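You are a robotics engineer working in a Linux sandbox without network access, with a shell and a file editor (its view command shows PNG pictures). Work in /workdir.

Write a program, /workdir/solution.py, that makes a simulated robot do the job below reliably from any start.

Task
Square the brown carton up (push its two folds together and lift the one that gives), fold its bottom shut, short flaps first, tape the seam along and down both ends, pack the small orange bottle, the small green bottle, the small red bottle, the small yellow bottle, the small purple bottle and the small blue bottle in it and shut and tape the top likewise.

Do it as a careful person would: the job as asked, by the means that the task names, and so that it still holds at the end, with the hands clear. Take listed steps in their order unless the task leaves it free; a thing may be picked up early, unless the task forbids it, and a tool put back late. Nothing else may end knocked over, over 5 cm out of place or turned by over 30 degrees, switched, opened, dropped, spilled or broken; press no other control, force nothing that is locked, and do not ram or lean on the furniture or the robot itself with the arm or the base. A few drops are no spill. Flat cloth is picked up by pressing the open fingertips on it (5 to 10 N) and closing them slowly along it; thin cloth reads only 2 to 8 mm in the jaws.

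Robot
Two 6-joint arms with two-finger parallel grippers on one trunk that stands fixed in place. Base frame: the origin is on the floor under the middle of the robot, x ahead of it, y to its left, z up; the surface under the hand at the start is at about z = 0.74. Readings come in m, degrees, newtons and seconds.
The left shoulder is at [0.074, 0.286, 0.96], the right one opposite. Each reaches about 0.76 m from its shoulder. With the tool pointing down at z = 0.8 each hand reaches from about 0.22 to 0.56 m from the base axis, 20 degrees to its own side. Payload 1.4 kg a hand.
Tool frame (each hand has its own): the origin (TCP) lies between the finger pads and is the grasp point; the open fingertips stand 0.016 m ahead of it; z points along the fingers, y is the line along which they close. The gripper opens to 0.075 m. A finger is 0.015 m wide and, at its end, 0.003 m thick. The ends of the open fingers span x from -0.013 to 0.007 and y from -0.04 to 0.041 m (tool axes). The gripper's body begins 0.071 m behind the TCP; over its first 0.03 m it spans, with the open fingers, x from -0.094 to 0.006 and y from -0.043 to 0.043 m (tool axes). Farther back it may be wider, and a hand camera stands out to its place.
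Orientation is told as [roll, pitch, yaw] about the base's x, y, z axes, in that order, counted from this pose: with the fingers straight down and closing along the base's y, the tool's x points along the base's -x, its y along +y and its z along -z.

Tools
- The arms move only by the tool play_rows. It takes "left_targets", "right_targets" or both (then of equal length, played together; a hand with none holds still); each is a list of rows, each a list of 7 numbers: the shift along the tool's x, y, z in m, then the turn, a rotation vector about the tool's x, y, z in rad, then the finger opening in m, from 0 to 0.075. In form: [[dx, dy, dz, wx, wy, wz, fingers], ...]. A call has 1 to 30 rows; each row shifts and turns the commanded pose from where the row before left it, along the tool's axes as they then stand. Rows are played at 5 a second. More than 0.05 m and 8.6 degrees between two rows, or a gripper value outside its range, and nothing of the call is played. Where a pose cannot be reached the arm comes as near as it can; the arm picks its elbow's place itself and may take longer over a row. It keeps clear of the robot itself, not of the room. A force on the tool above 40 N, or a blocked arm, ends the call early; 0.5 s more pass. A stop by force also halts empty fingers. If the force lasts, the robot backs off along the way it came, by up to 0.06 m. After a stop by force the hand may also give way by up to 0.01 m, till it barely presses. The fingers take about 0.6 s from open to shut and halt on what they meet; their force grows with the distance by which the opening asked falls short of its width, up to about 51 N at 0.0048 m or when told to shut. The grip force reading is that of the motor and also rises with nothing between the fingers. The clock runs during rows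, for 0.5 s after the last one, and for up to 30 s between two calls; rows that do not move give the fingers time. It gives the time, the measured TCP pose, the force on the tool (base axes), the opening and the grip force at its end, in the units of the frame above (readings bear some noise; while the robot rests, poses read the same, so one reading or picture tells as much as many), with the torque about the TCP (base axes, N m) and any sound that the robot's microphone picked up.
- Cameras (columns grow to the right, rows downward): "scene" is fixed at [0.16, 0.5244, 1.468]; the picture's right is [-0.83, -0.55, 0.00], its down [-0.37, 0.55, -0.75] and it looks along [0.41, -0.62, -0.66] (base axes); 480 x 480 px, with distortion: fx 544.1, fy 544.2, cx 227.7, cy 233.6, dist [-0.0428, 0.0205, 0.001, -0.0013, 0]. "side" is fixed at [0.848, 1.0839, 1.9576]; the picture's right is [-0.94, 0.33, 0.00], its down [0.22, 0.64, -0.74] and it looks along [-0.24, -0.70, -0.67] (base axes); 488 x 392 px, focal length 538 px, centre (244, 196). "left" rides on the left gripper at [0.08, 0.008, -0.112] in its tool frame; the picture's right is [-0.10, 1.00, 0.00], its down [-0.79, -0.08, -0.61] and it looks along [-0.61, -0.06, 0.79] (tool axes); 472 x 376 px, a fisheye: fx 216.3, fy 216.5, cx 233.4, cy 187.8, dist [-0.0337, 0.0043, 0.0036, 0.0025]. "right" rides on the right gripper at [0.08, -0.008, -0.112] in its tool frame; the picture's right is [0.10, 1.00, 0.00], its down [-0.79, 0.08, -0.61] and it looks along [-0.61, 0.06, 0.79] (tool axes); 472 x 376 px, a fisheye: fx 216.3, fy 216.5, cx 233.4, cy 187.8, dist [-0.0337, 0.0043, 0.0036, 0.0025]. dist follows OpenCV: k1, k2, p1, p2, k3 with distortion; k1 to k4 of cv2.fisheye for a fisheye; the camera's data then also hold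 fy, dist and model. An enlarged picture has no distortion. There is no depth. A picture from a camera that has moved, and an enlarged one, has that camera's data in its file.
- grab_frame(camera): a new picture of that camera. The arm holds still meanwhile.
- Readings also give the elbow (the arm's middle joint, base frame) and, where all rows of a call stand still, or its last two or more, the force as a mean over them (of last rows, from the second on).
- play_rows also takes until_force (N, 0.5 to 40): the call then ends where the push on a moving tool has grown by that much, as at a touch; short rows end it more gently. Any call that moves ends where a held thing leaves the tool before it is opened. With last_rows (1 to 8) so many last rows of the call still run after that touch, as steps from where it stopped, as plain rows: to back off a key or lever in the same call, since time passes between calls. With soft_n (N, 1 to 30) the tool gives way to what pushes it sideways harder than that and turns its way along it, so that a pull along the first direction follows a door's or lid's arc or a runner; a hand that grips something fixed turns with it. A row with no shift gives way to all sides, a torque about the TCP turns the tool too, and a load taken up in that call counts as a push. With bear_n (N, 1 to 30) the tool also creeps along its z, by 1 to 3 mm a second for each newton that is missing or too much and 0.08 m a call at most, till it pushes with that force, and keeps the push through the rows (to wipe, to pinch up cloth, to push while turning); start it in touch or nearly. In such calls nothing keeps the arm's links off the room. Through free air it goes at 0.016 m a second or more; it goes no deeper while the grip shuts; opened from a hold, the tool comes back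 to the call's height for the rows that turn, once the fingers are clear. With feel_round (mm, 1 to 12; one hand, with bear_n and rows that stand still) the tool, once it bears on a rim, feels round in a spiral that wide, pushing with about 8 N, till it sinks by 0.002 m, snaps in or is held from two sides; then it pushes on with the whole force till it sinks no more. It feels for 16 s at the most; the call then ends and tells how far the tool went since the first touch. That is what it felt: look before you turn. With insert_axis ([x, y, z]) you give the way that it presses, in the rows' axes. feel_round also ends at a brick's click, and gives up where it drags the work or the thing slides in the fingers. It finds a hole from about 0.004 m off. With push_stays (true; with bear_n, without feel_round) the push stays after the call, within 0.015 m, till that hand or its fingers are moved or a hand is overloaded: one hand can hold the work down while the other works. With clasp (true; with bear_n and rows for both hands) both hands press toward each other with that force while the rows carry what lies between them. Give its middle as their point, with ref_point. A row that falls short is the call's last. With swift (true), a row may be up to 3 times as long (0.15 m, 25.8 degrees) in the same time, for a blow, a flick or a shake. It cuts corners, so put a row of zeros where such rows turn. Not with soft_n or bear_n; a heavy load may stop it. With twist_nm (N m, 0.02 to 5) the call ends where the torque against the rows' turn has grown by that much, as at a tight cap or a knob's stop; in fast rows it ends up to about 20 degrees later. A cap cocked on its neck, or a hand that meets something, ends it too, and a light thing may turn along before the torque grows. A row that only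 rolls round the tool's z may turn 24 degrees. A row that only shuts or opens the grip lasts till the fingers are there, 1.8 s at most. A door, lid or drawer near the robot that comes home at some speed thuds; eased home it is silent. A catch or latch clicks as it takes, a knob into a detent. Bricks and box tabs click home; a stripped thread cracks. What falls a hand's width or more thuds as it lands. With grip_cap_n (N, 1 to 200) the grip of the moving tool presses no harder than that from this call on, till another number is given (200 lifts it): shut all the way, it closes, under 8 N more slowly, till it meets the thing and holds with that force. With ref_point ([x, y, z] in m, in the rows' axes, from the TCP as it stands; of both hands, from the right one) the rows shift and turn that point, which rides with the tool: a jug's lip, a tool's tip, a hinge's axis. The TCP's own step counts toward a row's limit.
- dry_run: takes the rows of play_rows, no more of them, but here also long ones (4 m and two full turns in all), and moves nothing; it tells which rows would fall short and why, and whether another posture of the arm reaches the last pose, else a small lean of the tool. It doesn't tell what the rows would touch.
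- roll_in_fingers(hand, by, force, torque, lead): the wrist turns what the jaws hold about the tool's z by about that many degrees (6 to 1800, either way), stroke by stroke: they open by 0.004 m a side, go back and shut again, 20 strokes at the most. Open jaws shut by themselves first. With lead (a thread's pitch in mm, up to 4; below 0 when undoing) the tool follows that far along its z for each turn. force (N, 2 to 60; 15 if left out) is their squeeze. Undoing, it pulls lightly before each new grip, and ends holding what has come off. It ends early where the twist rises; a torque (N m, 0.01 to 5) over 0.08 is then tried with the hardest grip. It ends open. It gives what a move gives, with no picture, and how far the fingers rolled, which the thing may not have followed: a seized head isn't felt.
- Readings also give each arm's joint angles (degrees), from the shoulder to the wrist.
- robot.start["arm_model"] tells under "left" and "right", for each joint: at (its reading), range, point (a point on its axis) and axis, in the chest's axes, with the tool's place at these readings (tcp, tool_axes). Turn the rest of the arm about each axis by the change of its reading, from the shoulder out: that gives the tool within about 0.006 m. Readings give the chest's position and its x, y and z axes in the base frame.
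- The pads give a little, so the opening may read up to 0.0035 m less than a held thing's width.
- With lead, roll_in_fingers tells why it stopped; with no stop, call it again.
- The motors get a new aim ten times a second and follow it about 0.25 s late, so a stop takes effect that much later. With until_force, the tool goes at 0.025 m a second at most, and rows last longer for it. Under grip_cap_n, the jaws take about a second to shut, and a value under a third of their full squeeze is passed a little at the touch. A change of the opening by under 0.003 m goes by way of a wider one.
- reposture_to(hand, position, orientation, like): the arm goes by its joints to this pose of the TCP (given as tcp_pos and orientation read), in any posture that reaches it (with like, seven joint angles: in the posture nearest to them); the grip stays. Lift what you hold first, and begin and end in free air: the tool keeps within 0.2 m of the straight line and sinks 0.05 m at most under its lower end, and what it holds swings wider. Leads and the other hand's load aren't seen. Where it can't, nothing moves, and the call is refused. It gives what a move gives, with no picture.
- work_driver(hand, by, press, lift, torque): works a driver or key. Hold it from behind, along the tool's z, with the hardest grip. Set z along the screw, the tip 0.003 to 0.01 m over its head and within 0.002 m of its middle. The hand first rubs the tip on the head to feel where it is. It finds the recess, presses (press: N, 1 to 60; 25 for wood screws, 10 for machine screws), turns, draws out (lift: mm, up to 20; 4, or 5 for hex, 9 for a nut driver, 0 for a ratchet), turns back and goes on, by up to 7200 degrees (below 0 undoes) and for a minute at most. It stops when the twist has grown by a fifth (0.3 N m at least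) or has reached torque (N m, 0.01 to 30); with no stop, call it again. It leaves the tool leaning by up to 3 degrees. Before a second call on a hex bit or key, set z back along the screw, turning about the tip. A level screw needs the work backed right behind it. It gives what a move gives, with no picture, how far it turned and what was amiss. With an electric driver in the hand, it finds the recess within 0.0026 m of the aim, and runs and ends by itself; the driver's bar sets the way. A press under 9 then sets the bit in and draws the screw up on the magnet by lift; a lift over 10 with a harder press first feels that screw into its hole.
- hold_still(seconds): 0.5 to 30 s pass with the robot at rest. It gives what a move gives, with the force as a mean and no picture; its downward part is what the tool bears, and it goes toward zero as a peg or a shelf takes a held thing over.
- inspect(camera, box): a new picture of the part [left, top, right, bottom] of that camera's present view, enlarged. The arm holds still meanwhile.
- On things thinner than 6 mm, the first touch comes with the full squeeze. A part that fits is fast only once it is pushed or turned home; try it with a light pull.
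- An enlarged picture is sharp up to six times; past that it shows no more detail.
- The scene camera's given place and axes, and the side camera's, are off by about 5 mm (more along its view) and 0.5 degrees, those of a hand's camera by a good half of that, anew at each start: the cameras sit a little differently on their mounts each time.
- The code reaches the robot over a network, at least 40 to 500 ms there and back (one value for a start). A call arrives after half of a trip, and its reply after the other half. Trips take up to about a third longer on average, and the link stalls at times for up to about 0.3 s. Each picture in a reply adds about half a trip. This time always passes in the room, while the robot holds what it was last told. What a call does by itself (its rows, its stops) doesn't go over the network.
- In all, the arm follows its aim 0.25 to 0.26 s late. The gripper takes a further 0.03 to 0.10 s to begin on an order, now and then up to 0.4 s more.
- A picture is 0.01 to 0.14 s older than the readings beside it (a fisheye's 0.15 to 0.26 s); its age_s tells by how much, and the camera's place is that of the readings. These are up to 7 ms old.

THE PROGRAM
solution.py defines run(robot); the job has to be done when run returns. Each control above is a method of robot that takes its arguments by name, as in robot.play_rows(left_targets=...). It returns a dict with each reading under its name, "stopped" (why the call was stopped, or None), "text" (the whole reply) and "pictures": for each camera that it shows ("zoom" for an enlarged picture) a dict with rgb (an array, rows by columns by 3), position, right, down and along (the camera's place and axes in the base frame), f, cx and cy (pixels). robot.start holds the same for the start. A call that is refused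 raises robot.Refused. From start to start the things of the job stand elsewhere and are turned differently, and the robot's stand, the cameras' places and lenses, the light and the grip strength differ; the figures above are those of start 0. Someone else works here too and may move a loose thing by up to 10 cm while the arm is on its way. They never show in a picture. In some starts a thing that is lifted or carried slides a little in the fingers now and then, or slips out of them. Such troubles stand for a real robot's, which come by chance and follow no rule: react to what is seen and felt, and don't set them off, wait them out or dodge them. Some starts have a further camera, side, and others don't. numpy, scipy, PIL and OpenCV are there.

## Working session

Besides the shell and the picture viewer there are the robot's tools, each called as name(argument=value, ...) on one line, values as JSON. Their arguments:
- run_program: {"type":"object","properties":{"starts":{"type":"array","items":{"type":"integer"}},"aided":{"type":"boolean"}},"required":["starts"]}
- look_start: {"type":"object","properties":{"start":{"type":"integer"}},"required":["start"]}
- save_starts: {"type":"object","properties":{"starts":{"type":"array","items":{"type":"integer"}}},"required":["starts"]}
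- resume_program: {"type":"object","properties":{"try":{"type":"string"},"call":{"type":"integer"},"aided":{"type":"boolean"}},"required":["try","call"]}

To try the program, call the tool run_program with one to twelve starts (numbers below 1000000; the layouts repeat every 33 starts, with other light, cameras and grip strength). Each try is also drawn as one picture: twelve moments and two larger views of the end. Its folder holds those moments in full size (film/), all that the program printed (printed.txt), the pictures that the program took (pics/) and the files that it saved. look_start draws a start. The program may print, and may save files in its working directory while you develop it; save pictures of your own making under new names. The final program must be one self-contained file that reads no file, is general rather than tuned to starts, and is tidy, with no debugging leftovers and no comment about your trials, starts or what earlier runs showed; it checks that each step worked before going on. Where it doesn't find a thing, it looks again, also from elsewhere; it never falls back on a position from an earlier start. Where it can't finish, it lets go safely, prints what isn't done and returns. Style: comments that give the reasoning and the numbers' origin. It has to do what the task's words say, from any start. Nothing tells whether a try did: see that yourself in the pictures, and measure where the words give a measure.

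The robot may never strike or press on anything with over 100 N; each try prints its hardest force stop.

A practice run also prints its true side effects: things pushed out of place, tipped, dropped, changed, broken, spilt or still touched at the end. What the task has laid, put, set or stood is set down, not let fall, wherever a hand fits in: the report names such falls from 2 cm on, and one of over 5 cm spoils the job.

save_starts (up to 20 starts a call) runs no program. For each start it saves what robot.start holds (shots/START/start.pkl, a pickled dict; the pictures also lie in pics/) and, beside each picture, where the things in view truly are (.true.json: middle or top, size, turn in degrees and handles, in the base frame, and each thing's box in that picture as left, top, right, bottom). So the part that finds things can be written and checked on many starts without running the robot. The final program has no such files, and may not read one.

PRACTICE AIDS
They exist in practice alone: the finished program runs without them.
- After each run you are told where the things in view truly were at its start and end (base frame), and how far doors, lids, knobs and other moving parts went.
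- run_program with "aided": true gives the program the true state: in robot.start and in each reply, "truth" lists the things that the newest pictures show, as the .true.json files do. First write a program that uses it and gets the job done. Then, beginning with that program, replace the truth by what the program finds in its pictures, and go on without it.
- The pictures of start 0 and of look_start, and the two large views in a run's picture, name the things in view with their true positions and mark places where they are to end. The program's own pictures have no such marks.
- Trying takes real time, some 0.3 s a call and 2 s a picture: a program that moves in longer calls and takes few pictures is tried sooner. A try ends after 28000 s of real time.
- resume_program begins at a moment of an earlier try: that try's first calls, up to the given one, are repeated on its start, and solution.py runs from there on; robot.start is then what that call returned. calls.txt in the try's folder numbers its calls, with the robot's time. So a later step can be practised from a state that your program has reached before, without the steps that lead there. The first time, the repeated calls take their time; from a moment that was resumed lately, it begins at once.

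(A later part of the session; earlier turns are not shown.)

```bash
cd /workdir; cat src/see.py
```

```text
# The carton: half the inner length and width, the walls' height, the flaps' depth and the card's thickness.
LONG, WIDE, HIGH, FLAP, CARD = 0.08, 0.055, 0.125, 0.055, 0.0035


def panels(square=90.0, upper=(0, 0, 0, 0), lower=(0, 0, 0, 0)):
    """The carton's 12 panels as (pose, half sizes), seen from the middle of its upper rim.

    x runs along the seam. square is the angle between the walls; the flaps go in the order +x, -x, +y, -y.
    """
    across, out = vec(cosd(square), sind(square), 0), []
    for k, (middle, along) in enumerate(((LONG * X, across), (-LONG * X, -across), (WIDE * across, -X), (-WIDE * across, X))):
        half, drop = (WIDE, CARD) if k < 2 else (LONG, 0.0)
        wall = pose(middle - HIGH / 2 * Z, axes(Z, x=along))
        out.append((wall @ pose(-CARD / 2 * Y), vec(half, CARD / 2, HIGH / 2 - drop)))
        for s, fold in ((1, upper[k]), (-1, lower[k])):
            hinge = wall @ pose(s * (HIGH / 2 - drop) * Z, rot(X, -s * fold))
            out.append((hinge @ pose(vec(0, -CARD / 2, s * FLAP / 2)), vec(half - CARD, CARD / 2, FLAP / 2)))
    return out


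def placed(T, solids):
    return [(T @ S, half) for S, half in solids]


def ramp(a, low, high):
    return np.clip((a - low) / (high - low), 0, 1)


def sample(image, q):
    q = (q - 0.5).astype(np.float32)
    return cv2.remap(image, q[..., 0], q[..., 1], cv2.INTER_LINEAR)


def grid(xs, ys, zs):
    return np.stack(np.meshgrid(xs, ys, zs, indexing="ij"), -1).reshape(-1, 3)


def ring(radius, z=0.0, n=12):
    return np.array([(radius * cosd(a), radius * sind(a), z) for a in np.arange(n) * 360 / n])


def tinted(cam, hue, spread, least):
    """How surely each pixel has this hue, with at least so much colour."""
    return ramp(np.abs(wrap(cam["hue"] - hue)), spread + 8, spread) * ramp(cam["colour"], 0.6 * least, 1.4 * least)


def sorted_out(cam):
    """Adds to a picture what its pixels show. Colours are log ratios to the grey table, which undoes cast and exposure."""
    r, g, b = np.log(cv2.GaussianBlur(cam["rgb"].astype(np.float32), (0, 0), 0.7) + 3).transpose(2, 0, 1)
    values = np.dstack([r - g, g - b, g])
    table = sample(values, project(cam, grid(np.arange(0.3, 0.62, 0.01), np.arange(-0.45, 0.45, 0.01), TABLE))[None])[0]
    grey = [v[(np.hypot(v[:, 0], v[:, 1] - 0.08) < 0.18) & (v[:, 2] > np.log(70))] for v in (table, values[::5, ::5].reshape(-1, 3))]
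    red, yellow, light = (values - np.median(grey[len(grey[0]) < 100], axis=0)).transpose(2, 0, 1)
    cam = dict(cam, light=light, hue=atan2d(yellow, red), colour=np.hypot(red, yellow))
    dark = cv2.morphologyEx(np.uint8((light < -0.7) & (red + yellow < 0.2)), cv2.MORPH_OPEN, np.ones((5, 5)))
    return dict(cam, card=tinted(cam, 55, 12, 0.2) * ramp(light, -1.8, -1.5), tape=tinted(cam, 55, 12, 0.55), blue=tinted(cam, -140, 25, 0.3),
                clear=np.float32(1 - cv2.dilate(dark, np.ones((5, 5)), borderValue=1)))


def on_level(cam, pixel, z):
    """The point at height z that a pixel shows, or None if it is far off the table."""
    P = grid(np.arange(0, 1, 0.03), np.arange(-0.9, 0.9, 0.03), z)
    p = P[np.linalg.norm(project(cam, P) - pixel, axis=1).argmin()]
    for _ in range(3):
        q = project(cam, [p, p + 0.001 * X, p + 0.001 * Y])
        p = p + np.r_[0.001 * np.linalg.lstsq((q[1:] - q[0]).T, pixel - q[0], rcond=None)[0], 0].clip(-0.03, 0.03)
    return p if np.linalg.norm(project(cam, p) - pixel) < 1 else None


def match(cam, marks, low, high):
    """The level pose, with (x, y, yaw) between low and high, in which the marks (image, points, weight) score best."""
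    chance = np.random.default_rng(0)
    tried = chance.uniform(low, high, (12000, 3))
    for spread in (0.015, 0.01, 0.007, 0.004, 0.002, 0.001, 0.0):
        x, y, c, s = tried[:, :1], tried[:, 1:2], cosd(tried[:, 2:]), sind(tried[:, 2:])
        shares = [sample(cam[image], project(cam, np.stack([x + c * P[:, 0] - s * P[:, 1], y + s * P[:, 0] + c * P[:, 1], 0 * x + P[:, 2]], -1))).mean(1)
                  for image, P, _ in marks]
        score = np.array([weight for *_, weight in marks]) @ shares
        tried = np.repeat(tried[np.argsort(-score)[:150]], 12, axis=0)
        tried += chance.normal(size=tried.shape) * vec(1, 1, 800) * spread * (np.arange(len(tried)) % 12 > 0)[:, None]
    return pose(vec(*tried[0, :2], 0), rot(Z, tried[0, 2])), score.max()


def table_edge(cam):
    """The x of the table's near edge: the farthest line across the picture at which the plain grey ends."""
    xs, ys = np.arange(0.16, 0.47, 0.002), np.arange(-0.45, 0.55, 0.005)
    q = project(cam, grid(xs, ys, TABLE)).reshape(len(xs), len(ys), 2)
    light, colour, clear = (cv2.blur(sample(cam[k], q), (5, 1)) for k in ("light", "colour", "clear"))
    grey = (colour[8:] < 0.1) & (np.abs(light[8:]) < 0.4) & (np.minimum(clear[8:], clear[:-8]) > 0.9) & (colour[:-8] < 0.25)
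    step = ramp(np.abs(light[6:-2] - light[2:-6]) + np.abs(colour[6:-2] - colour[2:-6]), 0.04, 0.1)
    score = (step * grey).sum(1) / (grey.sum(1) + 15)
    return xs[4:-4][score > 0.75 * score.max()][-1] - 0.003


# The bottles: their height and radius, their black caps' height and radius, and the hues of what they hold.
TALL, ROUND, CAP_TALL, CAP_ROUND = 0.107, 0.021, 0.015, 0.016
HUES = {"orange": 55, "green": 125, "red": 5, "yellow": 89, "purple": -75, "blue": -120}


def bottles_in(cam):
    """The upright bottles in a picture, as (cap's middle, how much nearer its size makes it seem, share of each hue)."""
    dark = cv2.morphologyEx(np.uint8((cam["light"] < -1.0) & (cam["colour"] < 0.35)), cv2.MORPH_OPEN, np.ones((3, 3)))
    count, _, sizes, middles = cv2.connectedComponentsWithStats(cv2.morphologyEx(dark, cv2.MORPH_CLOSE, np.ones((3, 3))))
    shades, found = [tinted(cam, hue, 14, 0.3) + 0.5 * tinted(cam, hue, 28, 0.3) for hue in HUES.values()], []
    for area, middle in zip(sizes[1:, 4], middles[1:] + 0.5):
        p = on_level(cam, middle, TABLE + TALL - CAP_TALL / 2) if area > 30 else None
        if p is None:
            continue
        outline = project(cam, p + np.vstack([ring(CAP_ROUND, s * CAP_TALL / 2, 24) for s in (-1, 1)]))
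        size = np.sqrt(area / cv2.contourArea(cv2.convexHull(np.float32(outline))))
        below = project(cam, p + grid((-0.01, 0, 0.01), (-0.01, 0, 0.01), np.linspace(-0.07, -0.025, 6)))[None]
        shares = np.array([sample(shade, below).mean() for shade in shades])
        inside, around = (np.median(sample(cam["light"], (middle + k * (outline - middle))[None])) for k in (0.5, 1.5))
        if 0.78 < size < 1.18 and shares.max() > 0.25 and around > inside + 0.45:
            found.append((p, size, shares))
    return found


# The tape gun as it lies on its side, seen from its middle: x runs from the handle to the roller, z up.
GUN_HEIGHT, ROLL, ROLLER = 0.029, vec(0.037, 0.009, 0), vec(0.142, -0.051, 0)


def gun_in(cam):
    """The gun's pose in a picture, by its blue hub in the brown roll and its blue handle; None if it does not show."""
    along = np.linspace(-0.145, -0.035, 8)
    marks = [("blue", ROLL + ring(0.034, 0.025), 0.3), ("tape", ROLL + np.vstack([ring(0.043, 0.025), ring(0.051, 0.025)]), 0.4),
             ("blue", grid(along, (-0.027, -0.009), (-0.012, 0.012)), 0.3), ("blue", grid(along, (-0.035, -0.001), 0), -0.1)]
    marks = [(image, P + (TABLE + GUN_HEIGHT) * Z, weight) for image, P, weight in marks]
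    G, score = match(cam, [(image, P - ROLL, weight) for image, P, weight in marks], (0.22, 0.05, -60), (0.8, 0.6, 120))
    return G @ pose((TABLE + GUN_HEIGHT) * Z - ROLL) if score > 0.6 else None


def first_hit(eye, P, solids):
    """For the rays from eye through P: how far they go, and which solid they meet."""
    rays = (P - eye) / np.linalg.norm(P - eye, axis=1, keepdims=True)
    depth = np.full((len(solids), len(P)), 9.0)
    for d, (T, half) in zip(depth, solids):
        ends = (np.array([-half, half])[:, None] - apply(inv(T), eye)) / (rays @ T[:3, :3] + 1e-12)
        near, far = ends.min(0).max(1), ends.max(0).min(1)
        d[(near < far) & (near > 0)] = near[(near < far) & (near > 0)]
    return depth.min(0), depth.argmin(0)


# Points along the edges of a panel's two faces, in shares of its half sizes, and the edges' directions.
EDGES = np.array([(s, face, end, 1, 0, 0) for s in np.linspace(-0.9, 0.9, 10) for face in (-1, 1) for end in (-1, 1)] +
                 [(end, face, s, 0, 0, 1) for s in np.linspace(-0.85, 0.85, 7) for face in (-1, 1) for end in (-1, 1)])


def edge_points(solids):
    return np.vstack([apply(T, EDGES[:, :3] * half) for T, half in solids])


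def edge_offsets(cam, solids, reach):
    """Looks for the solids' edges in a picture: which points show, their normals, how far off they lie, how surely."""
    P, eye = edge_points(solids), cam["position"]
    far = np.linalg.norm(P - eye, axis=1)
    aside = np.cross(P - eye, np.vstack([EDGES[:, 3:] @ T[:3, :3].T for T, _ in solids]))
    aside *= (1.5 * far / cam["f"] / (np.linalg.norm(aside, axis=1) + 1e-9))[:, None]
    (da, a), (db, b) = first_hit(eye, P - aside, solids), first_hit(eye, P + aside, solids)
    facing = np.array([T[:3, 1] for T, _ in solids])
    outline = (db > 8) * 1.0 - (da > 8)
    inner = (np.maximum(da, db) < 8) & (a != b) & ((np.abs(da - db) > 0.03) | (np.abs((facing[a] * facing[b]).sum(1)) < 0.8))
    shown = np.flatnonzero(((outline != 0) | inner & (reach < 3)) & (first_hit(eye, P, solids)[0] > far - 0.001))
    q, outline = project(cam, P[shown]), outline[shown, None]
    normal = project(cam, (P + aside)[shown]) - q
    normal /= np.linalg.norm(normal, axis=1, keepdims=True) + 1e-9
    steps = np.arange(-2.5 * reach, 2.5 * reach + 0.1, 0.5)

    def across(image, shift):
        return sample(cam[image], q[:, None] + (steps[:, None] + shift) * normal[:, None])

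    edge = np.where(outline, ramp(outline * (across("card", -1.2) - across("card", 1.2)), 0.2, 0.8),
                    0.5 * ramp(np.abs(across("light", -1) - across("light", 1)), 0.08, 0.4))
    edge = edge ** 2 * across("clear", 0) * np.exp(-0.5 * (steps / reach) ** 2)
    total = edge.sum(1)
    seen = (outline[:, 0] != 0) & (across("clear", 0).min(1) > 0.5)
    return shown, normal, edge @ steps / (total + 1e-9), total / (total + 0.7), seen


CAMERAS = ("scene",) + HANDS


def nudged(T, e):
    """T, shifted by e[:3] (cm) and turned about its own origin by e[3:] (degrees)."""
    return pose(T[:3, 3] + e[:3] / 100, Rotation.from_rotvec(np.radians(e[3:6])).as_matrix() @ T[:3, :3])


def bottle_solid(cap):
    return pose(vec(*cap[:2], TABLE + TALL / 2)), vec(ROUND, ROUND, TALL / 2)


def gun_solids(G):
    return placed(G, [(pose(vec(0.065, 0, 0)), vec(0.09, 0.063, GUN_HEIGHT)), (pose(vec(-0.09, -0.018, 0)), vec(0.064, 0.011, 0.016))])


# The rim of the flat carton's bottom end, seen from the middle of the wall that it lies on. Its layers gape by 2 degrees.
FLAT = pose(vec(WIDE, -HIGH / 2, 0.0055), rot(X, 90))


class Sight:
    """Keeps track of the things on the table, and of how far the three cameras are from where they are said to be."""

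    def __init__(self, arms):
        self.arms, arms.things = arms, self.things
        self.edge, self.gun, self.bottles, self.packed = None, None, {}, []
        self.rim, self.angles = None, np.zeros(9)
        self.scene_off = np.zeros(6)
        self.doubt = np.diag(np.r_[np.full(6, 0.6), np.full(12, 1.5)] ** 2)

    def solids(self, change=np.zeros(15)):
        a = self.angles + change[6:]
        return placed(nudged(self.rim, change), panels(a[0], a[1:5], a[5:]))

    def things(self):
        """All that stands in an arm's way. The instruction card leans back from 0.4 m behind the table's edge."""
        card = [] if self.edge is None else [(pose(vec(self.edge + 0.45, 0, TABLE + 0.11), rot(Y, 20)), vec(0.01, 0.22, 0.125))]
        return (card + [bottle_solid(p) for p in self.bottles.values()] + ([] if self.gun is None else gun_solids(self.gun)) +
                ([] if self.rim is None else self.solids()))

    def corrected(self, name, cam, change=np.zeros(6)):
        if name in HANDS:
            q = ik(name, self.arms.read(name))
            M = fk(name, q + change) @ inv(fk(name, q - self.arms.off[name]))
        else:
            M = nudged(pose(cam["position"]), self.scene_off + change) @ pose(-np.asarray(cam["position"]))
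        return dict(cam, position=apply(M, cam["position"]), **{k: M[:3, :3] @ cam[k] for k in ("right", "down", "along")})

    def picture(self, name):
        """A new picture, in which what the arms hide is marked as not clear."""
        cam = sorted_out(self.arms.robot.grab_frame(camera=name)["pictures"][name])
        for hand in set(HANDS) - {name}:
            for p, r in zip(*body(hand, self.arms.read(hand))):
                depth = (p - cam["position"]) @ cam["along"]
                if r > 0.035 and depth > 0.08:
                    cv2.circle(cam["clear"], project(cam, p).clip(-9999, 9999).astype(int), int(r * cam["f"] / np.linalg.norm(p - cam["position"])), 0, -1)
        return cam

    def view(self, name):
        return self.corrected(name, self.picture(name))

    def seat(self):
        low = min(T[2, 3] - np.abs(T[2, :3]) @ half for T, half in self.solids())
        self.rim = shifted(self.rim, (TABLE - low) * Z)

    def find(self, cam):
        """Moves the carton, in its present shape, to where it best covers the card in a picture."""
        P = edge_points(self.solids())[::7]
        middle = (P.min(0) + P.max(0)) / 2
        marks = [("card", middle * Z + size * (P - middle), weight) for size, weight in ((0.93, 1), (1.2, -0.5))]
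        self.rim = match(cam, marks, (self.edge, -0.3, -90), (self.edge + 0.38, 0.4, 90))[0] @ shifted(self.rim, -level(middle))

    def fit(self, views, prior):
        """Fits the carton's edges and the cameras' errors to pictures: the share of its outline found, the changes, their weights."""
        x = np.zeros(33)
        for reach in (14, 10, 7, 5, 3.5, 2.5, 1.8, 1.3):
            solids = self.solids(x[:15])
            P = edge_points(solids)
            moved = [edge_points(self.solids(x[:15] + 0.05 * k)) for k in np.eye(15)]
            H, g, good = prior.copy(), -prior @ x, []
            for name, view in views.items():
                own = slice(15 + 6 * CAMERAS.index(name), 21 + 6 * CAMERAS.index(name))
                cam = self.corrected(name, view, x[own])
                i, normal, offset, weight, seen = edge_offsets(cam, solids, reach)
                q, J = project(cam, P[i]), np.zeros((33, len(i)))
                J[:15] = [((project(cam, M[i]) - q) * normal).sum(1) / 0.05 for M in moved]
                J[own] = [((project(self.corrected(name, view, x[own] + 0.05 * k), P[i]) - q) * normal).sum(1) / 0.05 for k in np.eye(6)]
                good.append((weight[seen] > 0.4).sum() / (seen.sum() + 5))
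                weight = weight / (1 + reach) ** 2
                H, g = H + J * weight @ J.T, g + J * weight @ offset
            x = x + np.linalg.solve(H, g)
        return max(good), x, H, self.rim

    def look(self, *names, shift=1.5, turn=6.0, angles=(4, 4, 4, 4, 4), lift=0.0):
        """Fits the carton to new pictures. The numbers say how far it may be from the last estimate (cm, degrees)."""
        if not lift:
            self.seat()
        if MOCK and self.gun is not None: self.arms.robot.n += len(names); return {}  # DBG
        views = {n: self.picture(n) for n in names}
        prior = np.diag(np.r_[shift, shift, lift, 5 * lift, 5 * lift, turn, angles, np.zeros(22)] ** 2 + 1e-6)
        # An arm's error changes with its posture and with the play in its joints.
        drift = np.r_[np.zeros(6), np.tile(vec(0.3, 0.3, 0.3, 0.8, 0.8, 0.8), 2)] * np.repeat([n in names for n in CAMERAS], 6)
        prior[15:, 15:] = self.doubt + np.diag(drift ** 2)
        prior, before = np.linalg.inv(prior), self.rim
        best = self.fit(views, prior)
        for name in names:
            if best[0] < 0.6:
                self.rim = before
                self.find(self.corrected(name, views[name]))
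                other = self.fit(views, prior)
                print("   refind", name, round(best[0], 2), round(other[0], 2))  # DBG
                best = other if other[0] > best[0] + 0.1 else best
        share, x, H, self.rim = best
        if share < 0.3:
            report(self, views, share)  # DBG
            raise Trouble("the carton is not to be seen as it should be")
        self.rim, self.angles = nudged(self.rim, x), self.angles + x[6:15]
        self.scene_off, self.doubt = self.scene_off + x[15:21], np.linalg.inv(H)[15:, 15:]
        for h, change in zip(HANDS, x[21:].reshape(2, 6)):
            self.arms.correct(h, self.arms.off[h] + change)
        report(self, views, share)  # DBG
        return {name: self.corrected(name, view) for name, view in views.items()}
```

```bash
cd /workdir; cat src/job1.py
```

```text
def check(ok, otherwise):
    if not ok:
        raise Trouble(otherwise)


def reach(hand, p):
    return np.hypot(p[0] - 0.06, p[1] - 0.3 * SIDE[hand])


def aimed(hand, p, lean, turn=0.0):
    return at(p, reaching(hand, p, lean, turn))


def backed(T, by):
    return T @ pose(-by * Z)


# At rest the hands are out of the scene camera's sight, which always stands to the left, and the right one overlooks the bottles.
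REST = {"left": aimed("left", vec(0.16, 0.55, 0.98), 15), "right": aimed("right", vec(0.29, -0.38, 0.98), 12, 25)}


def rest(A, *hands):
    for hand in hands:
        A.travel(hand, REST[hand], OPEN)


def overlook(A, S, hand, y):
    A.travel(hand, at(vec(min(S.edge + 0.12, 0.44), y, 0.93), tool(20, 0, 100 * (y - 0.3 * SIDE[hand]))), OPEN)


def lookouts(A, S, hand, ys):
    """Yields the cameras to look with: the scene camera, then the hand's, also from above the table at each y."""
    yield from ("scene", hand)
    for y in ys:
        overlook(A, S, hand, y)
        yield hand


def flat(S):
    """Where the flat carton lies: on the table under the middle of its lower long wall, x toward the farther fold."""
    return S.rim @ inv(FLAT)


def find_flat(A, S):
    for name in ("scene", "left"):
        if name in HANDS:
            overlook(A, S, name, 0.1)
        S.rim, S.angles = pose(TABLE * Z, rot(Z, -90)) @ FLAT, np.r_[2, np.zeros(8)]
        S.find(S.view(name))
        try:
            cam = S.look(name, angles=np.zeros(5))[name]
        except Trouble:
            continue
        # The outline is the same half a turn on. The dark slots between the upper flaps lie 0.11 m from one fold only.
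        slots = [grid(x + np.linspace(-0.01, 0.01, 21), np.outer((-1, 1), np.linspace(0.07, 0.108, 8)).ravel(), 0.009) for x in (0.028, 0.082)]
        here, there = (sample(cam["light"], project(cam, apply(flat(S), P)).reshape(21, -1, 2)).mean(1) for P in slots)
        if np.median(there) - there.min() > np.median(here) - here.min():
            S.rim = turned(S.rim, apply(flat(S), WIDE * X), Z, 180)
        return
    raise Trouble("the carton is not to be seen")


def find_gun(A, S):
    for name in lookouts(A, S, "left", (0.33, 0.45, 0.2)):
        S.gun = gun_in(S.view(name))
        if S.gun is not None:
            return
    raise Trouble("the tape gun is not to be seen")


def spot_bottles(S, name):
    """Notes the bottles that a new picture shows standing on the table. One that is known counts only near its place."""
    cam, others = S.view(name), gun_solids(S.gun) + S.solids()
    found = [(cap, size, shares) for cap, size, shares in bottles_in(cam) if S.edge - 0.01 < cap[0] < S.edge + 0.45 and
             (name == "scene" or np.linalg.norm(cap - cam["position"]) < 0.42) and room((cap[None] - 0.09 * Z, 0), others) > 0.008]
    score = np.zeros((len(found), len(HUES)))
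    for i, (cap, size, shares) in enumerate(found):
        for k, colour in enumerate(HUES):
            if colour in S.bottles:
                score[i, k] = (2 + shares[k]) * (np.linalg.norm(cap - S.bottles[colour]) < 0.035)
            elif colour not in S.packed:
                score[i, k] = shares[k] * (1 - 2 * abs(size - 1))
    seen = {list(HUES)[k]: found[i][:2] for i, k in zip(*linear_sum_assignment(score, maximize=True)) if score[i, k] > 0.1}
    S.bottles.update({colour: cap for colour, (cap, _) in seen.items()})
    spotted(S, name, cam, seen)  # DBG
    # The cap's size tells its distance from the hand about as well as the arm's reading does.
    return {colour: cam["position"] + (cap - cam["position"]) / np.sqrt(size) for colour, (cap, size) in seen.items()}


def find_bottles(A, S):
    for name in lookouts(A, S, "right", (-0.22, -0.36, -0.08)):
        spot_bottles(S, name)
        missing = [colour for colour in HUES if colour not in S.bottles and colour not in S.packed]
        if not missing:
            return
    raise Trouble("the %s bottle is not to be seen standing" % missing[0])


def survey(A, S):
    rest(A, *HANDS)
    S.edge = table_edge(S.view("scene"))
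    find_flat(A, S)
    overlook(A, S, "left", 0.27)
    overlook(A, S, "right", -0.15)
    S.edge = table_edge(S.look(*CAMERAS, angles=np.zeros(5))["scene"]) if not MOCK else S.edge
    find_gun(A, S)
    print("   gun", (S.gun[:3, 3] - TRUTH["blue tape gun"]["centre"]).round(3), round(yaw_of(S.gun) - TRUTH["blue tape gun"]["yaw"])) if "blue tape gun" in TRUTH else 0  # DBG
    find_bottles(A, S)


def work_place(S):
    """The rim's level pose while the carton stands: well on the table, and where both wrists keep 15 degrees from their limits."""
    return pose(vec(np.interp(S.edge, (0.25, 0.35, 0.4), (0.39, 0.44, 0.475)), np.interp(S.edge, (0.35, 0.4), (0.03, -0.02)), 0), rot(Z, -155))


def pressing(hand, p):
    """A fingertip on p, as upright as the reach allows."""
    return aimed(hand, p, np.interp(reach(hand, p), (0.42, 0.62), (10, 35)))


def drags(S):
    """The ways on which the flat carton's middle is dragged to lie before the robot, bottom flaps toward it, 50 degrees at a time."""
    start, beside = flat(S) @ pose(WIDE * X), S.gun[1, 3] - 0.085
    end, turn = vec(max(0.48, S.edge + 0.145), np.clip(beside - 0.14, -0.015, 0.075), TABLE), wrap(-88 - yaw_of(start))
    if abs(turn) < 10 and np.abs(end - start[:3, 3]).max() < 0.022:
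        return []
    way, count = [], 1 + int(abs(turn) / 50)
    for s in np.linspace(0, 1, 12 * count + 1):
        M = pose(start[:3, 3] + s * (end - start[:3, 3]), rot(Z, yaw_of(start) + s * turn))
        # Its corners swing out as it turns, and have to pass the gun.
        over = apply(M, grid((-0.135, 0.135), (-0.118, 0.118), 0))[:, 1].max() - beside
        way.append(shifted(M, -np.clip(over, 0, 0.2 * min(s, 1 - s)) * Y))
    return [way[12 * k:12 * k + 13] for k in range(count)]


def dragging(hand, way):
    spot = way[len(way) // 2][1, :3] * SIDE[hand] * 0.085 + 0.01 * Z
    return [pressing(hand, apply(M, spot)) for M in way]


def lay_ready(A, S):
    for _ in range(6):
        if not drags(S):
            return
        for hand in HANDS:
            A.travel(hand, shifted(dragging(hand, drags(S)[0])[0], 0.05 * Z), 0)
        S.look(*HANDS, angles=np.zeros(5))
        for way in drags(S)[:1]:
            poses = {hand: dragging(hand, way) for hand in HANDS}
            A.both(*(shifted(poses[hand][0], 0.02 * Z) for hand in HANDS), speed=0.08)
            A.both(*(poses[hand][0] for hand in HANDS), (-5 * Z, -5 * Z), speed=0.04)
            # The pads grip the card twice as well as the card grips the table, which holds back with half the push.
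            A.play({hand: [(b, 0, 2.5 * unit(apply(b, TIP) - apply(a, TIP) + 1e-6) - 5 * Z) for a, b in zip(p, p[1:])] for hand, p in poses.items()})
            state(A, "dragged")  # DBG
            A.ease_off(*HANDS)
            A.both(*(shifted(A.goal[hand], 0.06 * Z) for hand in HANDS), speed=0.08)
            S.rim = way[-1] @ inv(way[0]) @ S.rim
            S.look(*CAMERAS, shift=2.5, turn=12, angles=np.zeros(5))
    raise Trouble("the flat carton does not come along")


# The point of the tool that goes to the middle of a bottle's cap: the fingertips then reach just past the cap.
CAP_GRIP = vec(0, 0, 0.009)


def cap_grip(A, cap, leans):
    """The roomiest grip on a cap, as upright and as straight from the shoulder as may be."""
    free = A.freedom("right", 0.06)
    grips = [at(cap, reaching("right", cap, lean, turn), CAP_GRIP) for lean in leans for turn in (0, 20, -20, 45, -45)]
    return max(grips, key=lambda T: min(0.02, *((free(U) * vec(1, 1, 1, 0.3)).min() for U in (T, hover(T), shifted(T, 0.02 * Z)))))


def hover(T):
    return shifted(backed(T, 0.05), 0.015 * Z)


def take_bottle(A, S, colour, leans):
    """Grips a bottle by its cap and lifts it. Returns the tool's pose as seen from the bottle's foot."""
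    for again in range(6):
        if colour not in S.bottles:
            find_bottles(A, S)
        guess = S.bottles.pop(colour)
        T = cap_grip(A, guess, leans)
        S.bottles[colour] = guess
        A.travel("right", backed(hover(T), 0.03 * (again % 2)), 0.07)
        cap = spot_bottles(S, "right").get(colour)
        if cap is None:
            del S.bottles[colour]
        elif np.linalg.norm(cap - guess) < 0.035:
            T = shifted(T, cap - guess)
            A.move("right", backed(T, 0.035), speed=0.08)
            A.settle("right")
            A.move("right", T, speed=0.05)
            A.settle("right", 0.003)
            hold = inv(pose(vec(*cap[:2], TABLE))) @ A.read("right")
            if 0.024 < A.fingers("right", 0) < 0.045 or MOCK:
                state(A, "gripped " + colour, ["right"]); S.view("right")  # DBG
                # The closing fingers have drawn the bottle to their middle.
                hold = hold @ pose(inv(hold)[1, 3] * Y)
                del S.bottles[colour]
                A.carry("right", np.c_[apply(inv(hold), grid(0, 0, (0.02, 0.045, 0.07))), np.full(3, 0.024)], weight=1.0, middle=apply(inv(hold), 0.045 * Z))
                A.move("right", shifted(T, 0.025 * Z), speed=0.06)
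                return hold
            A.fingers("right", 0.065)
            A.move("right", hover(T))
    raise Trouble("the %s bottle could not be gripped" % colour)


def set_bottle(A, T, opening):
    A.move("right", T, push=-3.5 * Z, speed=0.03)
    state(A, "down", ["right"])  # DBG
    A.carry("right")
    A.ease_off("right")
    A.fingers("right", opening)


def busy(S):
    """Balls that cover what the carton and the right hand sweep below the height of the caps."""
    ways, W = drags(S), work_place(S)
    last = ways[-1][-1] if ways else flat(S) @ pose(WIDE * X)
    sheet = grid(np.linspace(-0.135, 0.135, 8), np.linspace(-0.118, 0.118, 7), 0.05)
    points = np.vstack([apply(M, sheet) for M in sum(ways, [last])] + [apply(last, grid(np.linspace(0.05, 0.25, 6), np.linspace(-0.19, -0.07, 4), 0.05))])
    balls = [(points, np.zeros(len(points))), (apply(W, [vec(0, 0.05, TABLE)]), [0.15])]
    balls += [body("right", T) for way in ways for T in dragging("right", way)[::3]]
    return [np.concatenate(part) for part in zip(*balls)]


def make_room(A, S):
    """Stands those bottles aside that are in the way, or too far off to be gripped from above."""
    swept = busy(S)

    def spare(cap):
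        return min(room(swept, [bottle_solid(cap)]), 0.565 - reach("right", cap))

    for _ in range(9):
        amiss = [colour for colour, cap in S.bottles.items() if spare(cap) < 0.022]
        if not amiss:
            return
        colour = min(amiss, key=lambda c: reach("right", S.bottles[c]))
        hold = take_bottle(A, S, colour, (20, 30, 40, 50, 60))
        origin = A.tip("right")
        free = A.freedom("right", 0.06)

        def holding(foot):
            return pose(foot, rot(Z, bearing("right", foot) - bearing("right", origin))) @ hold

        def merit(foot):
            apart = min(np.linalg.norm(level(cap - foot)) for cap in S.bottles.values())
            least = min(spare(foot) - 0.015, apart - 0.055, 0.025)
            return (min(least, (free(shifted(holding(foot), 0.025 * Z)) * vec(1, 1, 1, 0.5)).min()) if least > 0 else least - 1) - 0.02 * np.linalg.norm(foot - origin)

        foot = max(grid(S.edge + np.arange(0.05, 0.33, 0.015), np.arange(-0.42, -0.05, 0.015), TABLE), key=merit)
        print("   spot", colour, origin.round(3), foot.round(3), round(merit(foot), 3))  # DBG
        A.travel("right", shifted(holding(foot), 0.025 * Z))
        A.settle("right", 0.004)
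        set_bottle(A, holding(foot), 0.065)
        A.move("right", hover(A.goal["right"]), speed=0.08)
        S.bottles[colour] = foot + (TALL - CAP_TALL / 2) * Z
        check(colour in spot_bottles(S, "right"), "the %s bottle does not stand where it was put" % colour)
    raise Trouble("there is no room for the bottles")


def raise_flap(A, S):
    """Bends the upper long bottom flap up, to have a handle on the flat carton."""
    # That flap overhangs the short one under it by 4 mm, so a fingertip that stands on the table catches it alone.
    def scoop(p):
        return at(p, flat(S)[:3, :3] @ rot(X, 28) @ rot(Y, -15) @ DOWN)

    def places(z):
        pin = at(vec(0.128, 0.022, 0.01 + z), rot(X, np.interp(flat(S)[0, 3], (0.46, 0.56), (10, 28))) @ rot(Y, 30) @ axes(-Z, x=-Y))
        return scoop(apply(flat(S), vec(0.125, -0.133, z + 0.003))), flat(S) @ pin

    for hand, T in zip(HANDS, places(0.04)):
        A.travel(hand, T, 0)
    S.look(*HANDS, angles=np.zeros(5))
    away = flat(S)[:3, 1]
    A.both(*places(0.02), speed=0.06)
    for hand in HANDS:
        A.settle(hand, 0.003)
    A.both(*places(0), (-2 * Z, -6 * Z), speed=0.04)
    state(A, "planted")  # DBG
    # A leaning finger jams when it is pushed along the table, so the carton is brought to the finger.
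    A.move("right", shifted(A.goal["right"], -0.03 * away), push=-4 * Z - 3 * away, speed=0.03)
    A.both(scoop(A.tip("left")), shifted(A.goal["right"], -A.miss("right")), (4 * away, -13 * Z - away), speed=0.03)
    state(A, "in")  # DBG
    hinge = A.tip("left") + FLAP * away
    for angles in (np.arange(0, 16, 1), np.arange(16, 35, 2), np.arange(35, 75, 3), np.arange(75, 118, 3)):
        out, up = (np.outer(sind(a), Z) - np.outer(cosd(a), away) for a in (angles, angles + 90))
        A.play({"left": [(scoop(hinge + FLAP * o + 0.006 * sind(a) * Z), 0, 3.5 * u * min(1, a / 25) - 4.5 * o * cosd(a)) for a, o, u in zip(angles, out, up)]})
        state(A, "arc", ["left"])  # DBG
    A.robot.hold_still(seconds=5)
    A.move("left", [scoop(hinge + 0.06 * (sind(a) * Z - cosd(a) * away)) for a in (80, 55)] + [scoop(hinge + 0.06 * Z - 0.08 * away)], speed=0.08)
    A.ease_off("right")
    A.move("right", shifted(A.goal["right"], 0.07 * Z), speed=0.08)
    S.rim = shifted(S.rim, ((hinge - S.rim[:3, 3]) @ away + 0.01) * away)
    S.angles[3] = -50
    S.look(*HANDS, angles=(0, 0, 0, 15, 0))
    check(S.angles[3] < -35, "the flap has not come up")


def flap_grip(angle):
    """The right hand's grip on the raised flap of the flat carton, seen from the middle of that flap's crease."""
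    return pose(0.045 * X, rot(X, angle)) @ at(vec(0, CARD / 2, 0.028), rot(Y, 30) @ axes(-Z, x=X))


def crease(square, side):
    """The middle of a long flap's crease, seen from the rim."""
    return pose(side * WIDE * vec(cosd(square), sind(square), 0))


def pinch(A, hand, T):
    """Goes along the fingers to T and grips a flap."""
    A.move(hand, backed(T, 0.04), speed=0.08)
    A.settle(hand, 0.003)
    A.move(hand, T, speed=0.06)
    A.settle(hand, 0.003)
    check(0.001 < A.fingers(hand, 0) < 0.005, "the %s hand has missed the flap" % hand)
    state(A, "pinched", [hand])  # DBG


def square_up(A, S):
    rest(A, "left")
    A.travel("right", backed(S.rim @ crease(2, 1) @ flap_grip(S.angles[3]), 0.06), 0.04)
    S.look("scene", "right", angles=(0, 0, 0, 8, 0))
    pinch(A, "right", S.rim @ crease(2, 1) @ flap_grip(S.angles[3]))
    start, raised, W, poses = flat(S) @ pose(WIDE * X), S.angles[3], work_place(S), []
    for s in np.linspace(0, 1, 12):
        middle = start[:3, 3] + s * (W[:3, 3] + vec(0, 0.04, 0) - start[:3, 3])
        middle[2] = TABLE + 0.015 + (HIGH / 2 + FLAP) * sind(90 * s)
        S.rim = pose(middle, rot(Z, yaw_of(start) + s * wrap(-165 - yaw_of(start))) @ rot(X, 90 - 90 * s)) @ pose(HIGH / 2 * Z)
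        poses.append(S.rim @ crease(2, 1) @ flap_grip(raised))
    A.move("right", poses, speed=0.1, spin=25)
    S.rim = shifted(S.rim, -0.01 * Z)
    A.move("right", shifted(poses[-1], -0.01 * Z), speed=0.04)
    A.settle("right")
    state(A, "stood", ["right"])  # DBG
    # Between the short flaps a strip of the other long flap, 0.05 m wide, now stands free.
    other = at(vec(0.052, -CARD / 2, 0.033), rot(Y, 28) @ axes(-Z, x=X))
    A.travel("left", backed(S.rim @ crease(2, -1) @ other, 0.06), 0.04)
    S.look("scene", "left", angles=(1, 0, 0, 5, 0), lift=0.8)
    pinch(A, "left", S.rim @ crease(2, -1) @ other)
    rim, end = S.rim, shifted(W, (TABLE + HIGH + FLAP + 0.005) * Z)
    grips = {hand: inv(rim @ crease(2, -SIDE[hand])) @ A.goal[hand] for hand in HANDS}

    def draw(squares, rims, force):
        A.follow({hand: [(K @ crease(a, -SIDE[hand]) @ grips[hand], 0, -SIDE[hand] * force * min(1, a / 15) * K[:3, :3] @ vec(-sind(a), cosd(a), 0))
                         for a, K in zip(squares, rims)] for hand in HANDS})
        state(A, "drawn")  # DBG

    for squares in np.linspace(4, 135, 36).reshape(3, -1):
        draw(squares, [blend(rim, end, min(a / 90, 1)) for a in squares], 5)
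    zoom(A.robot, "scene", rim[:3, 3], 0.2)  # DBG
    A.robot.hold_still(seconds=20)
    draw(np.linspace(130, 90, 10), [end] * 10, 0)
    S.rim, S.angles[0] = end, 90
    A.both(*(shifted(A.goal[hand], -0.005 * Z) for hand in HANDS), (-Z, -Z), speed=0.03)
    A.fingers("left", 0.04)
    A.move("left", backed(A.goal["left"], 0.06))
    S.look("scene", "left")
    A.travel("left", shifted(A.goal["left"], 0.15 * Y))
    hinge = S.rim @ crease(S.angles[0], 1)
    T = A.goal["right"]
    A.move("right", [turned(T, hinge[:3, 3], hinge[:3, 0], a) for a in np.linspace(0, 15 - raised, 10)], push=-3 * Z)
    state(A, "straight", ["right"])  # DBG
    A.move("right", turned(T, hinge[:3, 3], hinge[:3, 0], -raised))
    A.fingers("right", 0.05)
    A.move("right", backed(A.goal["right"], 0.06))
    S.angles[3] = 0
    S.look("scene", "right")
    state(A, "square", [])  # DBG


STEPS = [survey, make_room, lay_ready, raise_flap, square_up]
```

```bash
cd /workdir; cat src/dbg.py src/devrun.py src/gun.py; cat tools/mk tools/o tools/show tools/looks; cat tools/mock.py
```

```text
# ---- practice helpers ----
import pickle, time
np.set_printoptions(precision=4, suppress=True, linewidth=200)
TRUTH = {}
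def truth(r):
    for t in r.get('truth', []): TRUTH.pop(t['name'], None); TRUTH[t['name']] = t
    return {t['name']: t for t in r.get('truth', [])}
def zoom(robot, cam, P, half=0.15):
    c = robot.start['pictures'].get(cam) if cam in ('scene', 'side') else None
    if c is None:
        c = CAMS.get(cam) if cam in ('scene', 'side') else None
    if c is None:
        c = CAMS[cam] = robot.grab_frame(camera=cam)['pictures'][cam]
    q = project(c, P); h = c['f'] * half / np.linalg.norm(np.asarray(P) - c['position'])
    H, W = c['rgb'].shape[:2]
    q = np.clip(q, h, [W - h, H - h])
    r = robot.inspect(camera=cam, box=[int(max(q[0] - h, 0)), int(max(q[1] - h, 0)), int(min(q[0] + h, W)), int(min(q[1] + h, H))])
    return r
CAMS = {}
def state(A, tag='', hands=HANDS, r=None):
    t = TRUTH
    s = '%s #%d' % (tag, A.robot.n)
    for h in hands:
        e = -A.miss(h) * 1000
        w = np.degrees(rotvec(A.read(h)[:3, :3] @ A.goal[h][:3, :3].T))
        s += ' | %s e(%.0f %.0f %.0f; %.0f %.0f %.0f) F(%.1f %.1f %.1f) w%.1f' % (h[0], *e, *w, *A.force(h), A.width(h) * 1000)
    c = truth(A.last).get('brown carton')
    if c: s += ' | C %s y%.0f t%.0f' % (c['centre'], c.get('yaw', 999), c.get('tilt', 999))
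    for n, v in sorted(truth(A.last).items()):
        if 'wall' in n and ' W' not in s: s += ' W%.0f' % (180 - v['now'] if 'back' in n else v['now'])
        if 'flap' in n and abs(v['now']) > 2: s += ' %s%.0f' % (''.join(w[0] for w in n.split()[2:]).replace('bf', 'B').replace('tf', 'T'), v['now'])
    g = t.get('blue tape gun')
    if g and abs(g['centre'][2] - 0.769) > 0.001: s += ' | G %s y%.0f t%.0f' % (g['centre'], g['yaw'], g['tilt'])
    for l in A.last['text'].split('\n'):
        if not l.startswith(('left_', 'right_', 'chest', 'time_s', 'stop', 'left hand out', 'right hand out')) and 'joints allow' not in l: s += '\n      > ' + l
    print(s)
import os
RUNNO = int(os.path.basename(os.getcwd()).split('_')[0]) if '/runs/' in os.getcwd() else 0
STARTNO = int(os.getcwd().split('start')[-1].split('_')[0]) if RUNNO else 0
VAR = STARTNO // 33 % 4
class Logged:
    def __init__(s, robot):
        s.r = robot; s.start = robot.start; s.Refused = robot.Refused; s.f = open('log.pkl', 'wb'); s.A = s.S = None; s.n = 0; s.stage = None
    def __getattr__(s, name):
        def call(**k):
            r = getattr(s.r, name)(**k); s.n += 1
            truth(r)
            pickle.dump(dict(name=name, args=k, n=s.n, wall=time.time(), stage=s.stage, reply={a: b for a, b in r.items() if a != 'pictures'}, arms=s.A and {k: v for k, v in vars(s.A).items() if k not in ('robot', 'last', 'things')}, truth=TRUTH, sight=s.S and {k: v for k, v in vars(s.S).items() if k not in ('arms', 'views')}), s.f); s.f.flush()
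            return r
        return call
def begin(robot):
    import json, glob
    for f in glob.glob('/workdir/shots/%d/pics/*.true.json' % (STARTNO % 33)): truth({'truth': json.load(open(f))['things']})
    robot = Logged(robot); truth(robot.start); robot.A = Arms(robot); robot.S = Sight(robot.A); first = None
    if robot.start['time_s'] > 0:
        for p in sorted(glob.glob('/workdir/runs/*_start%d/marks.pkl' % STARTNO)):
            for l in pickle.load(open(p, 'rb')):
                if abs(l['time'] - robot.start['time_s']) < 0.5 and np.abs(np.subtract(l['pos'], robot.start['left_tcp_pos'] + robot.start['right_tcp_pos'])).max() < 0.001:
                    vars(robot.A).update(l['arms']); TRUTH.update(l['truth']); vars(robot.S).update(l['sight']); robot.n = l['n']; first = l['stage']
        assert first, 'no mark'
    return robot, robot.A, robot.S, first
MARKS = []
def mark(A, stage):
    import copy
    r = A.robot; A.last = r.hold_still(seconds=0.5)
    MARKS.append(copy.deepcopy(dict(n=r.n, stage=stage, time=A.last['time_s'], pos=list(A.last['left_tcp_pos']) + list(A.last['right_tcp_pos']), truth=TRUTH,
        arms={k: v for k, v in vars(A).items() if k not in ('robot', 'last', 'things')}, sight={k: v for k, v in vars(r.S).items() if k != 'arms'})))
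    pickle.dump(MARKS, open('marks.pkl', 'wb')); print('== %s @%d t=%.0f' % (stage, r.n, A.last['time_s']))
def spotted(S, name, cam, seen):
    print('  spot#%d %s' % (S.arms.robot.n, name), *['%s(%.0f %.0f; %.2f)' % (c[0], *(p - TRUTH['small %s bottle' % c]['centre'])[:2] * 1000, s) for c, (p, s) in seen.items() if 'small %s bottle' % c in TRUTH])
import sys, builtins
_out = open('out.txt', 'w') if RUNNO else sys.stdout
def print(*a, **k): builtins.print(*a, **k, file=_out, flush=True)
MOCK = False

def skew(): return ([90] + [180 - v['now'] if 'back' in n else v['now'] for n, v in TRUTH.items() if 'wall' in n])[-1]
def rim():
    c = TRUTH['brown carton']; R = rot(Z, c['yaw']); w = skew()
    return pose(c['centre'] + R @ vec(0.055 * cosd(w), 0.0018 + 0.055 * sind(w), 0.0625), R)
def report(S, cams, good):
    W = S.solids(); c = TRUTH.get('brown carton', dict(centre=NONE, yaw=0)); T = min((W[6][0], W[9][0]), key=lambda T: np.linalg.norm(T[:3, 3] - c['centre']))
    print('  look#%d %s q%s K(%.3f %.3f %.3f; %.0f) %s err(%.0f %.0f %.0f; %.0f)' % (S.arms.robot.n, ''.join(n[0] for n in cams), np.round(good, 2), *S.rim[:3, 3], atan2d(S.rim[1, 0], S.rim[0, 0]), ' '.join('%.0f' % a for a in S.angles), *(T[:3, 3] - c['centre']) * 1000, wrap(2 * (atan2d(T[1, 0], T[0, 0]) - c['yaw'])) / 2),
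          *[S.arms.off[n].round(1) for n in cams if n in HANDS])
    s = np.linspace(-1, 1, 9); o = np.ones(9); P = np.vstack([np.c_[s, -o, o], np.c_[o, -o, -s], np.c_[-s, -o, -o], np.c_[-o, -o, s]])
    for n, cam in cams.items():
        cam = S.corrected(n, cam); im = cam['rgb'][:, :, ::-1].copy()
        for T, h in W: cv2.polylines(im, [((project(cam, apply(T, P * h)) - .5) * 16).astype(np.int32)], True, (0, 255, 0), 1, cv2.LINE_AA, 4)
        cv2.imwrite('L%03d_%s.png' % (S.arms.robot.n, n), cv2.addWeighted(im, 0.45, cam['rgb'][:, :, ::-1].copy(), 0.55, 0))
def viewpoint(A, hand, P, normal, n=1500):
    rng = np.random.default_rng(1); free = A.freedom(hand, 0.075); best = (-9, ik(hand, A.goal[hand]))
    for i in range(n):
        q = np.clip(best[1] + rng.normal(size=6) * rng.choice([5, 15, 40]), *LIMITS.T); T = fk(hand, q); d = apply(T, vec(0.08, 0, -0.112)) - P
        v = -unit(d) @ T[:3, :3]
        s = min(unit(d) @ normal, 0.75) + 3 * min(v @ vec(-0.2, 0, 0.98) - 0.85, 0) - 2 * abs(np.linalg.norm(d) - 0.2)
        if s > best[0] and free(T).min() > 0.03: best = s, q
    return fk(hand, best[1])


def run(robot):
    robot, A, S, first = begin(robot)
    names = ['%d%s' % (i, s.__name__) for i, s in enumerate(STEPS)]
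    try:
        for name, step in list(zip(names, STEPS))[names.index(first) if first else 0:]:
            mark(A, name); step(A, S)
        mark(A, '%d%s' % (len(STEPS), NEXT))
    except Exception as t:
        import traceback; print('TROUBLE', t if isinstance(t, Trouble) else traceback.format_exc()); state(A, 'end')
        if not MOCK: zoom(robot, 'scene', vec(0.42, 0.03, 0.82), 0.22); robot.grab_frame(camera='left'); robot.grab_frame(camera='right')
NEXT = 'shut'


# The tape gun as it lies on its side, seen from its middle: x runs from the handle to the roller, z up.
ROLL, ROLLER, ROLLER_RADIUS = vec(0.037, 0.009, 0), vec(0.142, -0.051, 0), 0.012
GUN_BALLS = np.array([(*(ROLL + 0.027 * vec(cosd(a), sind(a), 0)), 0.031) for a in range(0, 360, 60)] + [(0.1, -0.025, 0, 0.028)] +
                     [(0.138, -0.045, z, 0.016) for z in (-0.014, 0.014)] + [(x, -0.018, 0, 0.017) for x in (-0.05, -0.08, -0.11, -0.14)])
CARRY_GRIP = at(vec(-0.052, -0.018, -0.018), rot(Y, -25) @ DOWN)
WORK_GRIP = at(vec(-0.047, -0.018, -0.018), rot(Z, 180) @ DOWN)


def upright(s, z, lean, y=0.0):
    return at(vec(s, y, z), rot(Y, lean) @ np.column_stack([-Z, -X, Y]), ROLLER)


def take_gun(A, G, H):
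    A.travel('left', shifted(G @ H, 0.07 * Z), 0.055); A.move('left', shifted(G @ H, 0.045 * Z), speed=0.06); A.settle('left')
    A.move('left', G @ H, speed=0.06); A.settle('left'); A.fingers('left', 0); state(A, 'gripped', ['left'])
    A.load['left'], A.held['left'] = (4.3, apply(inv(H), vec(0.02, 0, 0))), np.c_[apply(inv(H), GUN_BALLS[:, :3]), GUN_BALLS[:, 3]]
    A.move('left', shifted(G @ H, 0.03 * Z), speed=0.06); state(A, 'lifted', ['left'])


def put_gun(A, G, H):
    A.move('left', shifted(G @ H, 0.03 * Z), speed=0.1); A.settle('left')
    A.move('left', G @ H, push=-4 * Z, speed=0.03)
    A.load['left'], A.held['left'], A.push['left'] = (0.0, NONE), (), NONE
    A.fingers('left', 0); A.fingers('left', 0.055); state(A, 'put', ['left'])
    A.move('left', shifted(G @ H, 0.07 * Z), speed=0.08)


def true_gun(robot):
    robot.grab_frame(camera='left')
    g = TRUTH.get('blue tape gun', dict(centre=[0.555, 0.315, 0.769], yaw=8)); print(g)
    return pose(vec(*g['centre']), rot(Z, g['yaw']))


def gun_solids(G):
    return placed(G, [(pose(vec(0.065, 0, 0)), vec(0.09, 0.063, 0.029)), (pose(vec(-0.09, -0.018, 0)), vec(0.064, 0.011, 0.016))])
#!/bin/bash
# mk file... : concatenate src files into solution.py
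cd /workdir/src; cat "$@" > ../solution.py; python3 -m py_compile ../solution.py
#!/bin/bash
# o run start [from-pattern] : out.txt, compact
sed -n "/${3:-.}/,\$p" /workdir/runs/$(printf %03d $1)_start$2/out.txt | sed -E 's/ -0( |\)|;)/ 0\1/g; s/ -0( |\)|;)/ 0\1/g; s/ 0 0 0 0 err/ err/; s/([ (\[-])0\./\1./g; s/, / /g; s/  +/ /g; s/ w0\.0//g' | cut -c1-${4:-200}
#!/bin/bash
# show N [cols] [width] [rundir]: last N pictures of the last run -> v/a.png
d=${4:-$(/workdir/tools/last 1)}; python3 /workdir/tools/mont.py /workdir/v/a.png ${2:-3} ${3:-440} $(ls $d/pics/*.png | tail -$1)
#!/bin/bash
# looks N [cols] [width] [rundir]: last N overlays (and last zoom) of the last run -> v/a.png
d=${4:-$(/workdir/tools/last 1)}; python3 /workdir/tools/mont.py /workdir/v/a.png ${2:-4} ${3:-380} $(ls $d/L*.png | tail -$1) $(ls $d/pics/*zoom.png 2>/dev/null | tail -1)
"""kinematic stand-in for smoke tests: mock.py start [start...]"""
import sys,pickle,runpy,json,glob,io,contextlib,time
from an import *
class Robot:
    class Refused(Exception): pass
    def __init__(s,n):
        s.start=pickle.load(open('/workdir/shots/%d/start.pkl'%(n%33),'rb')); s.T={h:rd(s.start,h) for h in HANDS}; s.w={h:.075 for h in HANDS}; s.t=0; s.n=0; s.S=None
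    def reply(s):
        s.n+=1; r=dict(time_s=s.t,stopped=None,text='',pictures=s.start['pictures'])
        for h in HANDS:
            r.update({h+'_tcp_pos':s.T[h][:3,3],h+'_orientation':Rotation.from_matrix(s.T[h][:3,:3]@DOWN).as_euler('xyz',degrees=True),h+'_ft_force':[0,0,0],h+'_moment':[0,0,0],h+'_grip_width':s.w[h],h+'_grip_force':0,h+'_joint angles':np.insert(ik(h,s.T[h]),2,0)})
        return r
    def play_rows(s,**k):
        hs=[h for h in HANDS if h+'_targets' in k]; n=len(k[hs[0]+'_targets']); assert 1<=n<=30; worst=np.ones(3)
        th=[] if s.S is None or s.S.rim is None else s.S.things()[:-12]
        for i in range(n):
            for h in hs:
                r=np.array(k[h+'_targets'][i]); assert np.linalg.norm(r[:3])<=.05 and np.degrees(np.linalg.norm(r[3:6]))<=8.6 and 0<=r[6]<=.075,r
                s.T[h]=s.T[h]@pose(r[:3],Rotation.from_rotvec(r[3:6]).as_matrix()); s.w[h]=r[6]
            if i%2 and i<n-1: continue
            B=[body(h,s.T[h],s.w[h]) for h in HANDS]
            worst=np.minimum(worst,(apart(*B),min(room(b,FIXED[1:]) for b in B),min(room(B[HANDS.index(h)],th) if not len(s.S.arms.held[h]) and n>1 else 1 for h in hs) if th else 1))
        if (worst<(.008,.015,-.004)).any(): print('   call %d after %s: arms, plate, things'%(s.S.arms.robot.n+1,vars(s).get('tag')),(worst*1000).round())
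        s.t+=n*.2+.8; return s.reply()
    def __getattr__(s,name):
        def f(**k):
            r=s.reply(); r['pictures']=dict(r['pictures'],zoom=r['pictures']['scene']); return r
        return f
if __name__=='__main__':
    for n in map(int,sys.argv[1:]):
        g={}; exec(compile(open('/workdir/solution.py').read(),'solution.py','exec'),g); g['STARTNO']=n; g['VAR']=n//33%4; g['state']=lambda A,tag='',*a,**k:setattr(r,'tag',tag); g['MOCK']=True; Ar=g['Arms']; Ar.read=(lambda f: lambda s,h: s.goal[h] if h in s.goal else f(s,h))(Ar.read)
        os.chdir('/tmp'); r=Robot(n); T=things(n); t0=time.time()
        g['check']=g['report']=g['spotted']=lambda *a:None
        def spot(S,name):
            r.S=S
            if not S.bottles and not S.packed: S.bottles={c:vec(*T['small %s bottle'%c]['centre'][:2],.8395) if 'small %s bottle'%c in T else vec(.45,-.45,.8395) for c in g['HUES']}
            return dict(S.bottles)
        def gun(cam):
            if r.S is not None: return r.S.gun
            t=T.get('blue tape gun',dict(centre=[0.537,0.359,0.769],yaw=13)); return pose(t['centre'],rot(Z,t['yaw']))
        g['overlook']=(lambda f: lambda A,S,h,y:(f(A,S,h,y),setattr(S,'gun',S.gun if S.gun is not None else gun(0))))(g['overlook']); g['spot_bottles']=spot; g['gun_in']=gun; g['mark']=lambda A,name:setattr(r,'tag',name)
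        g['run'](r); print('mock',n,'ok %.0f s %d calls, cpu %.0f'%(r.t,r.n,time.time()-t0))
```

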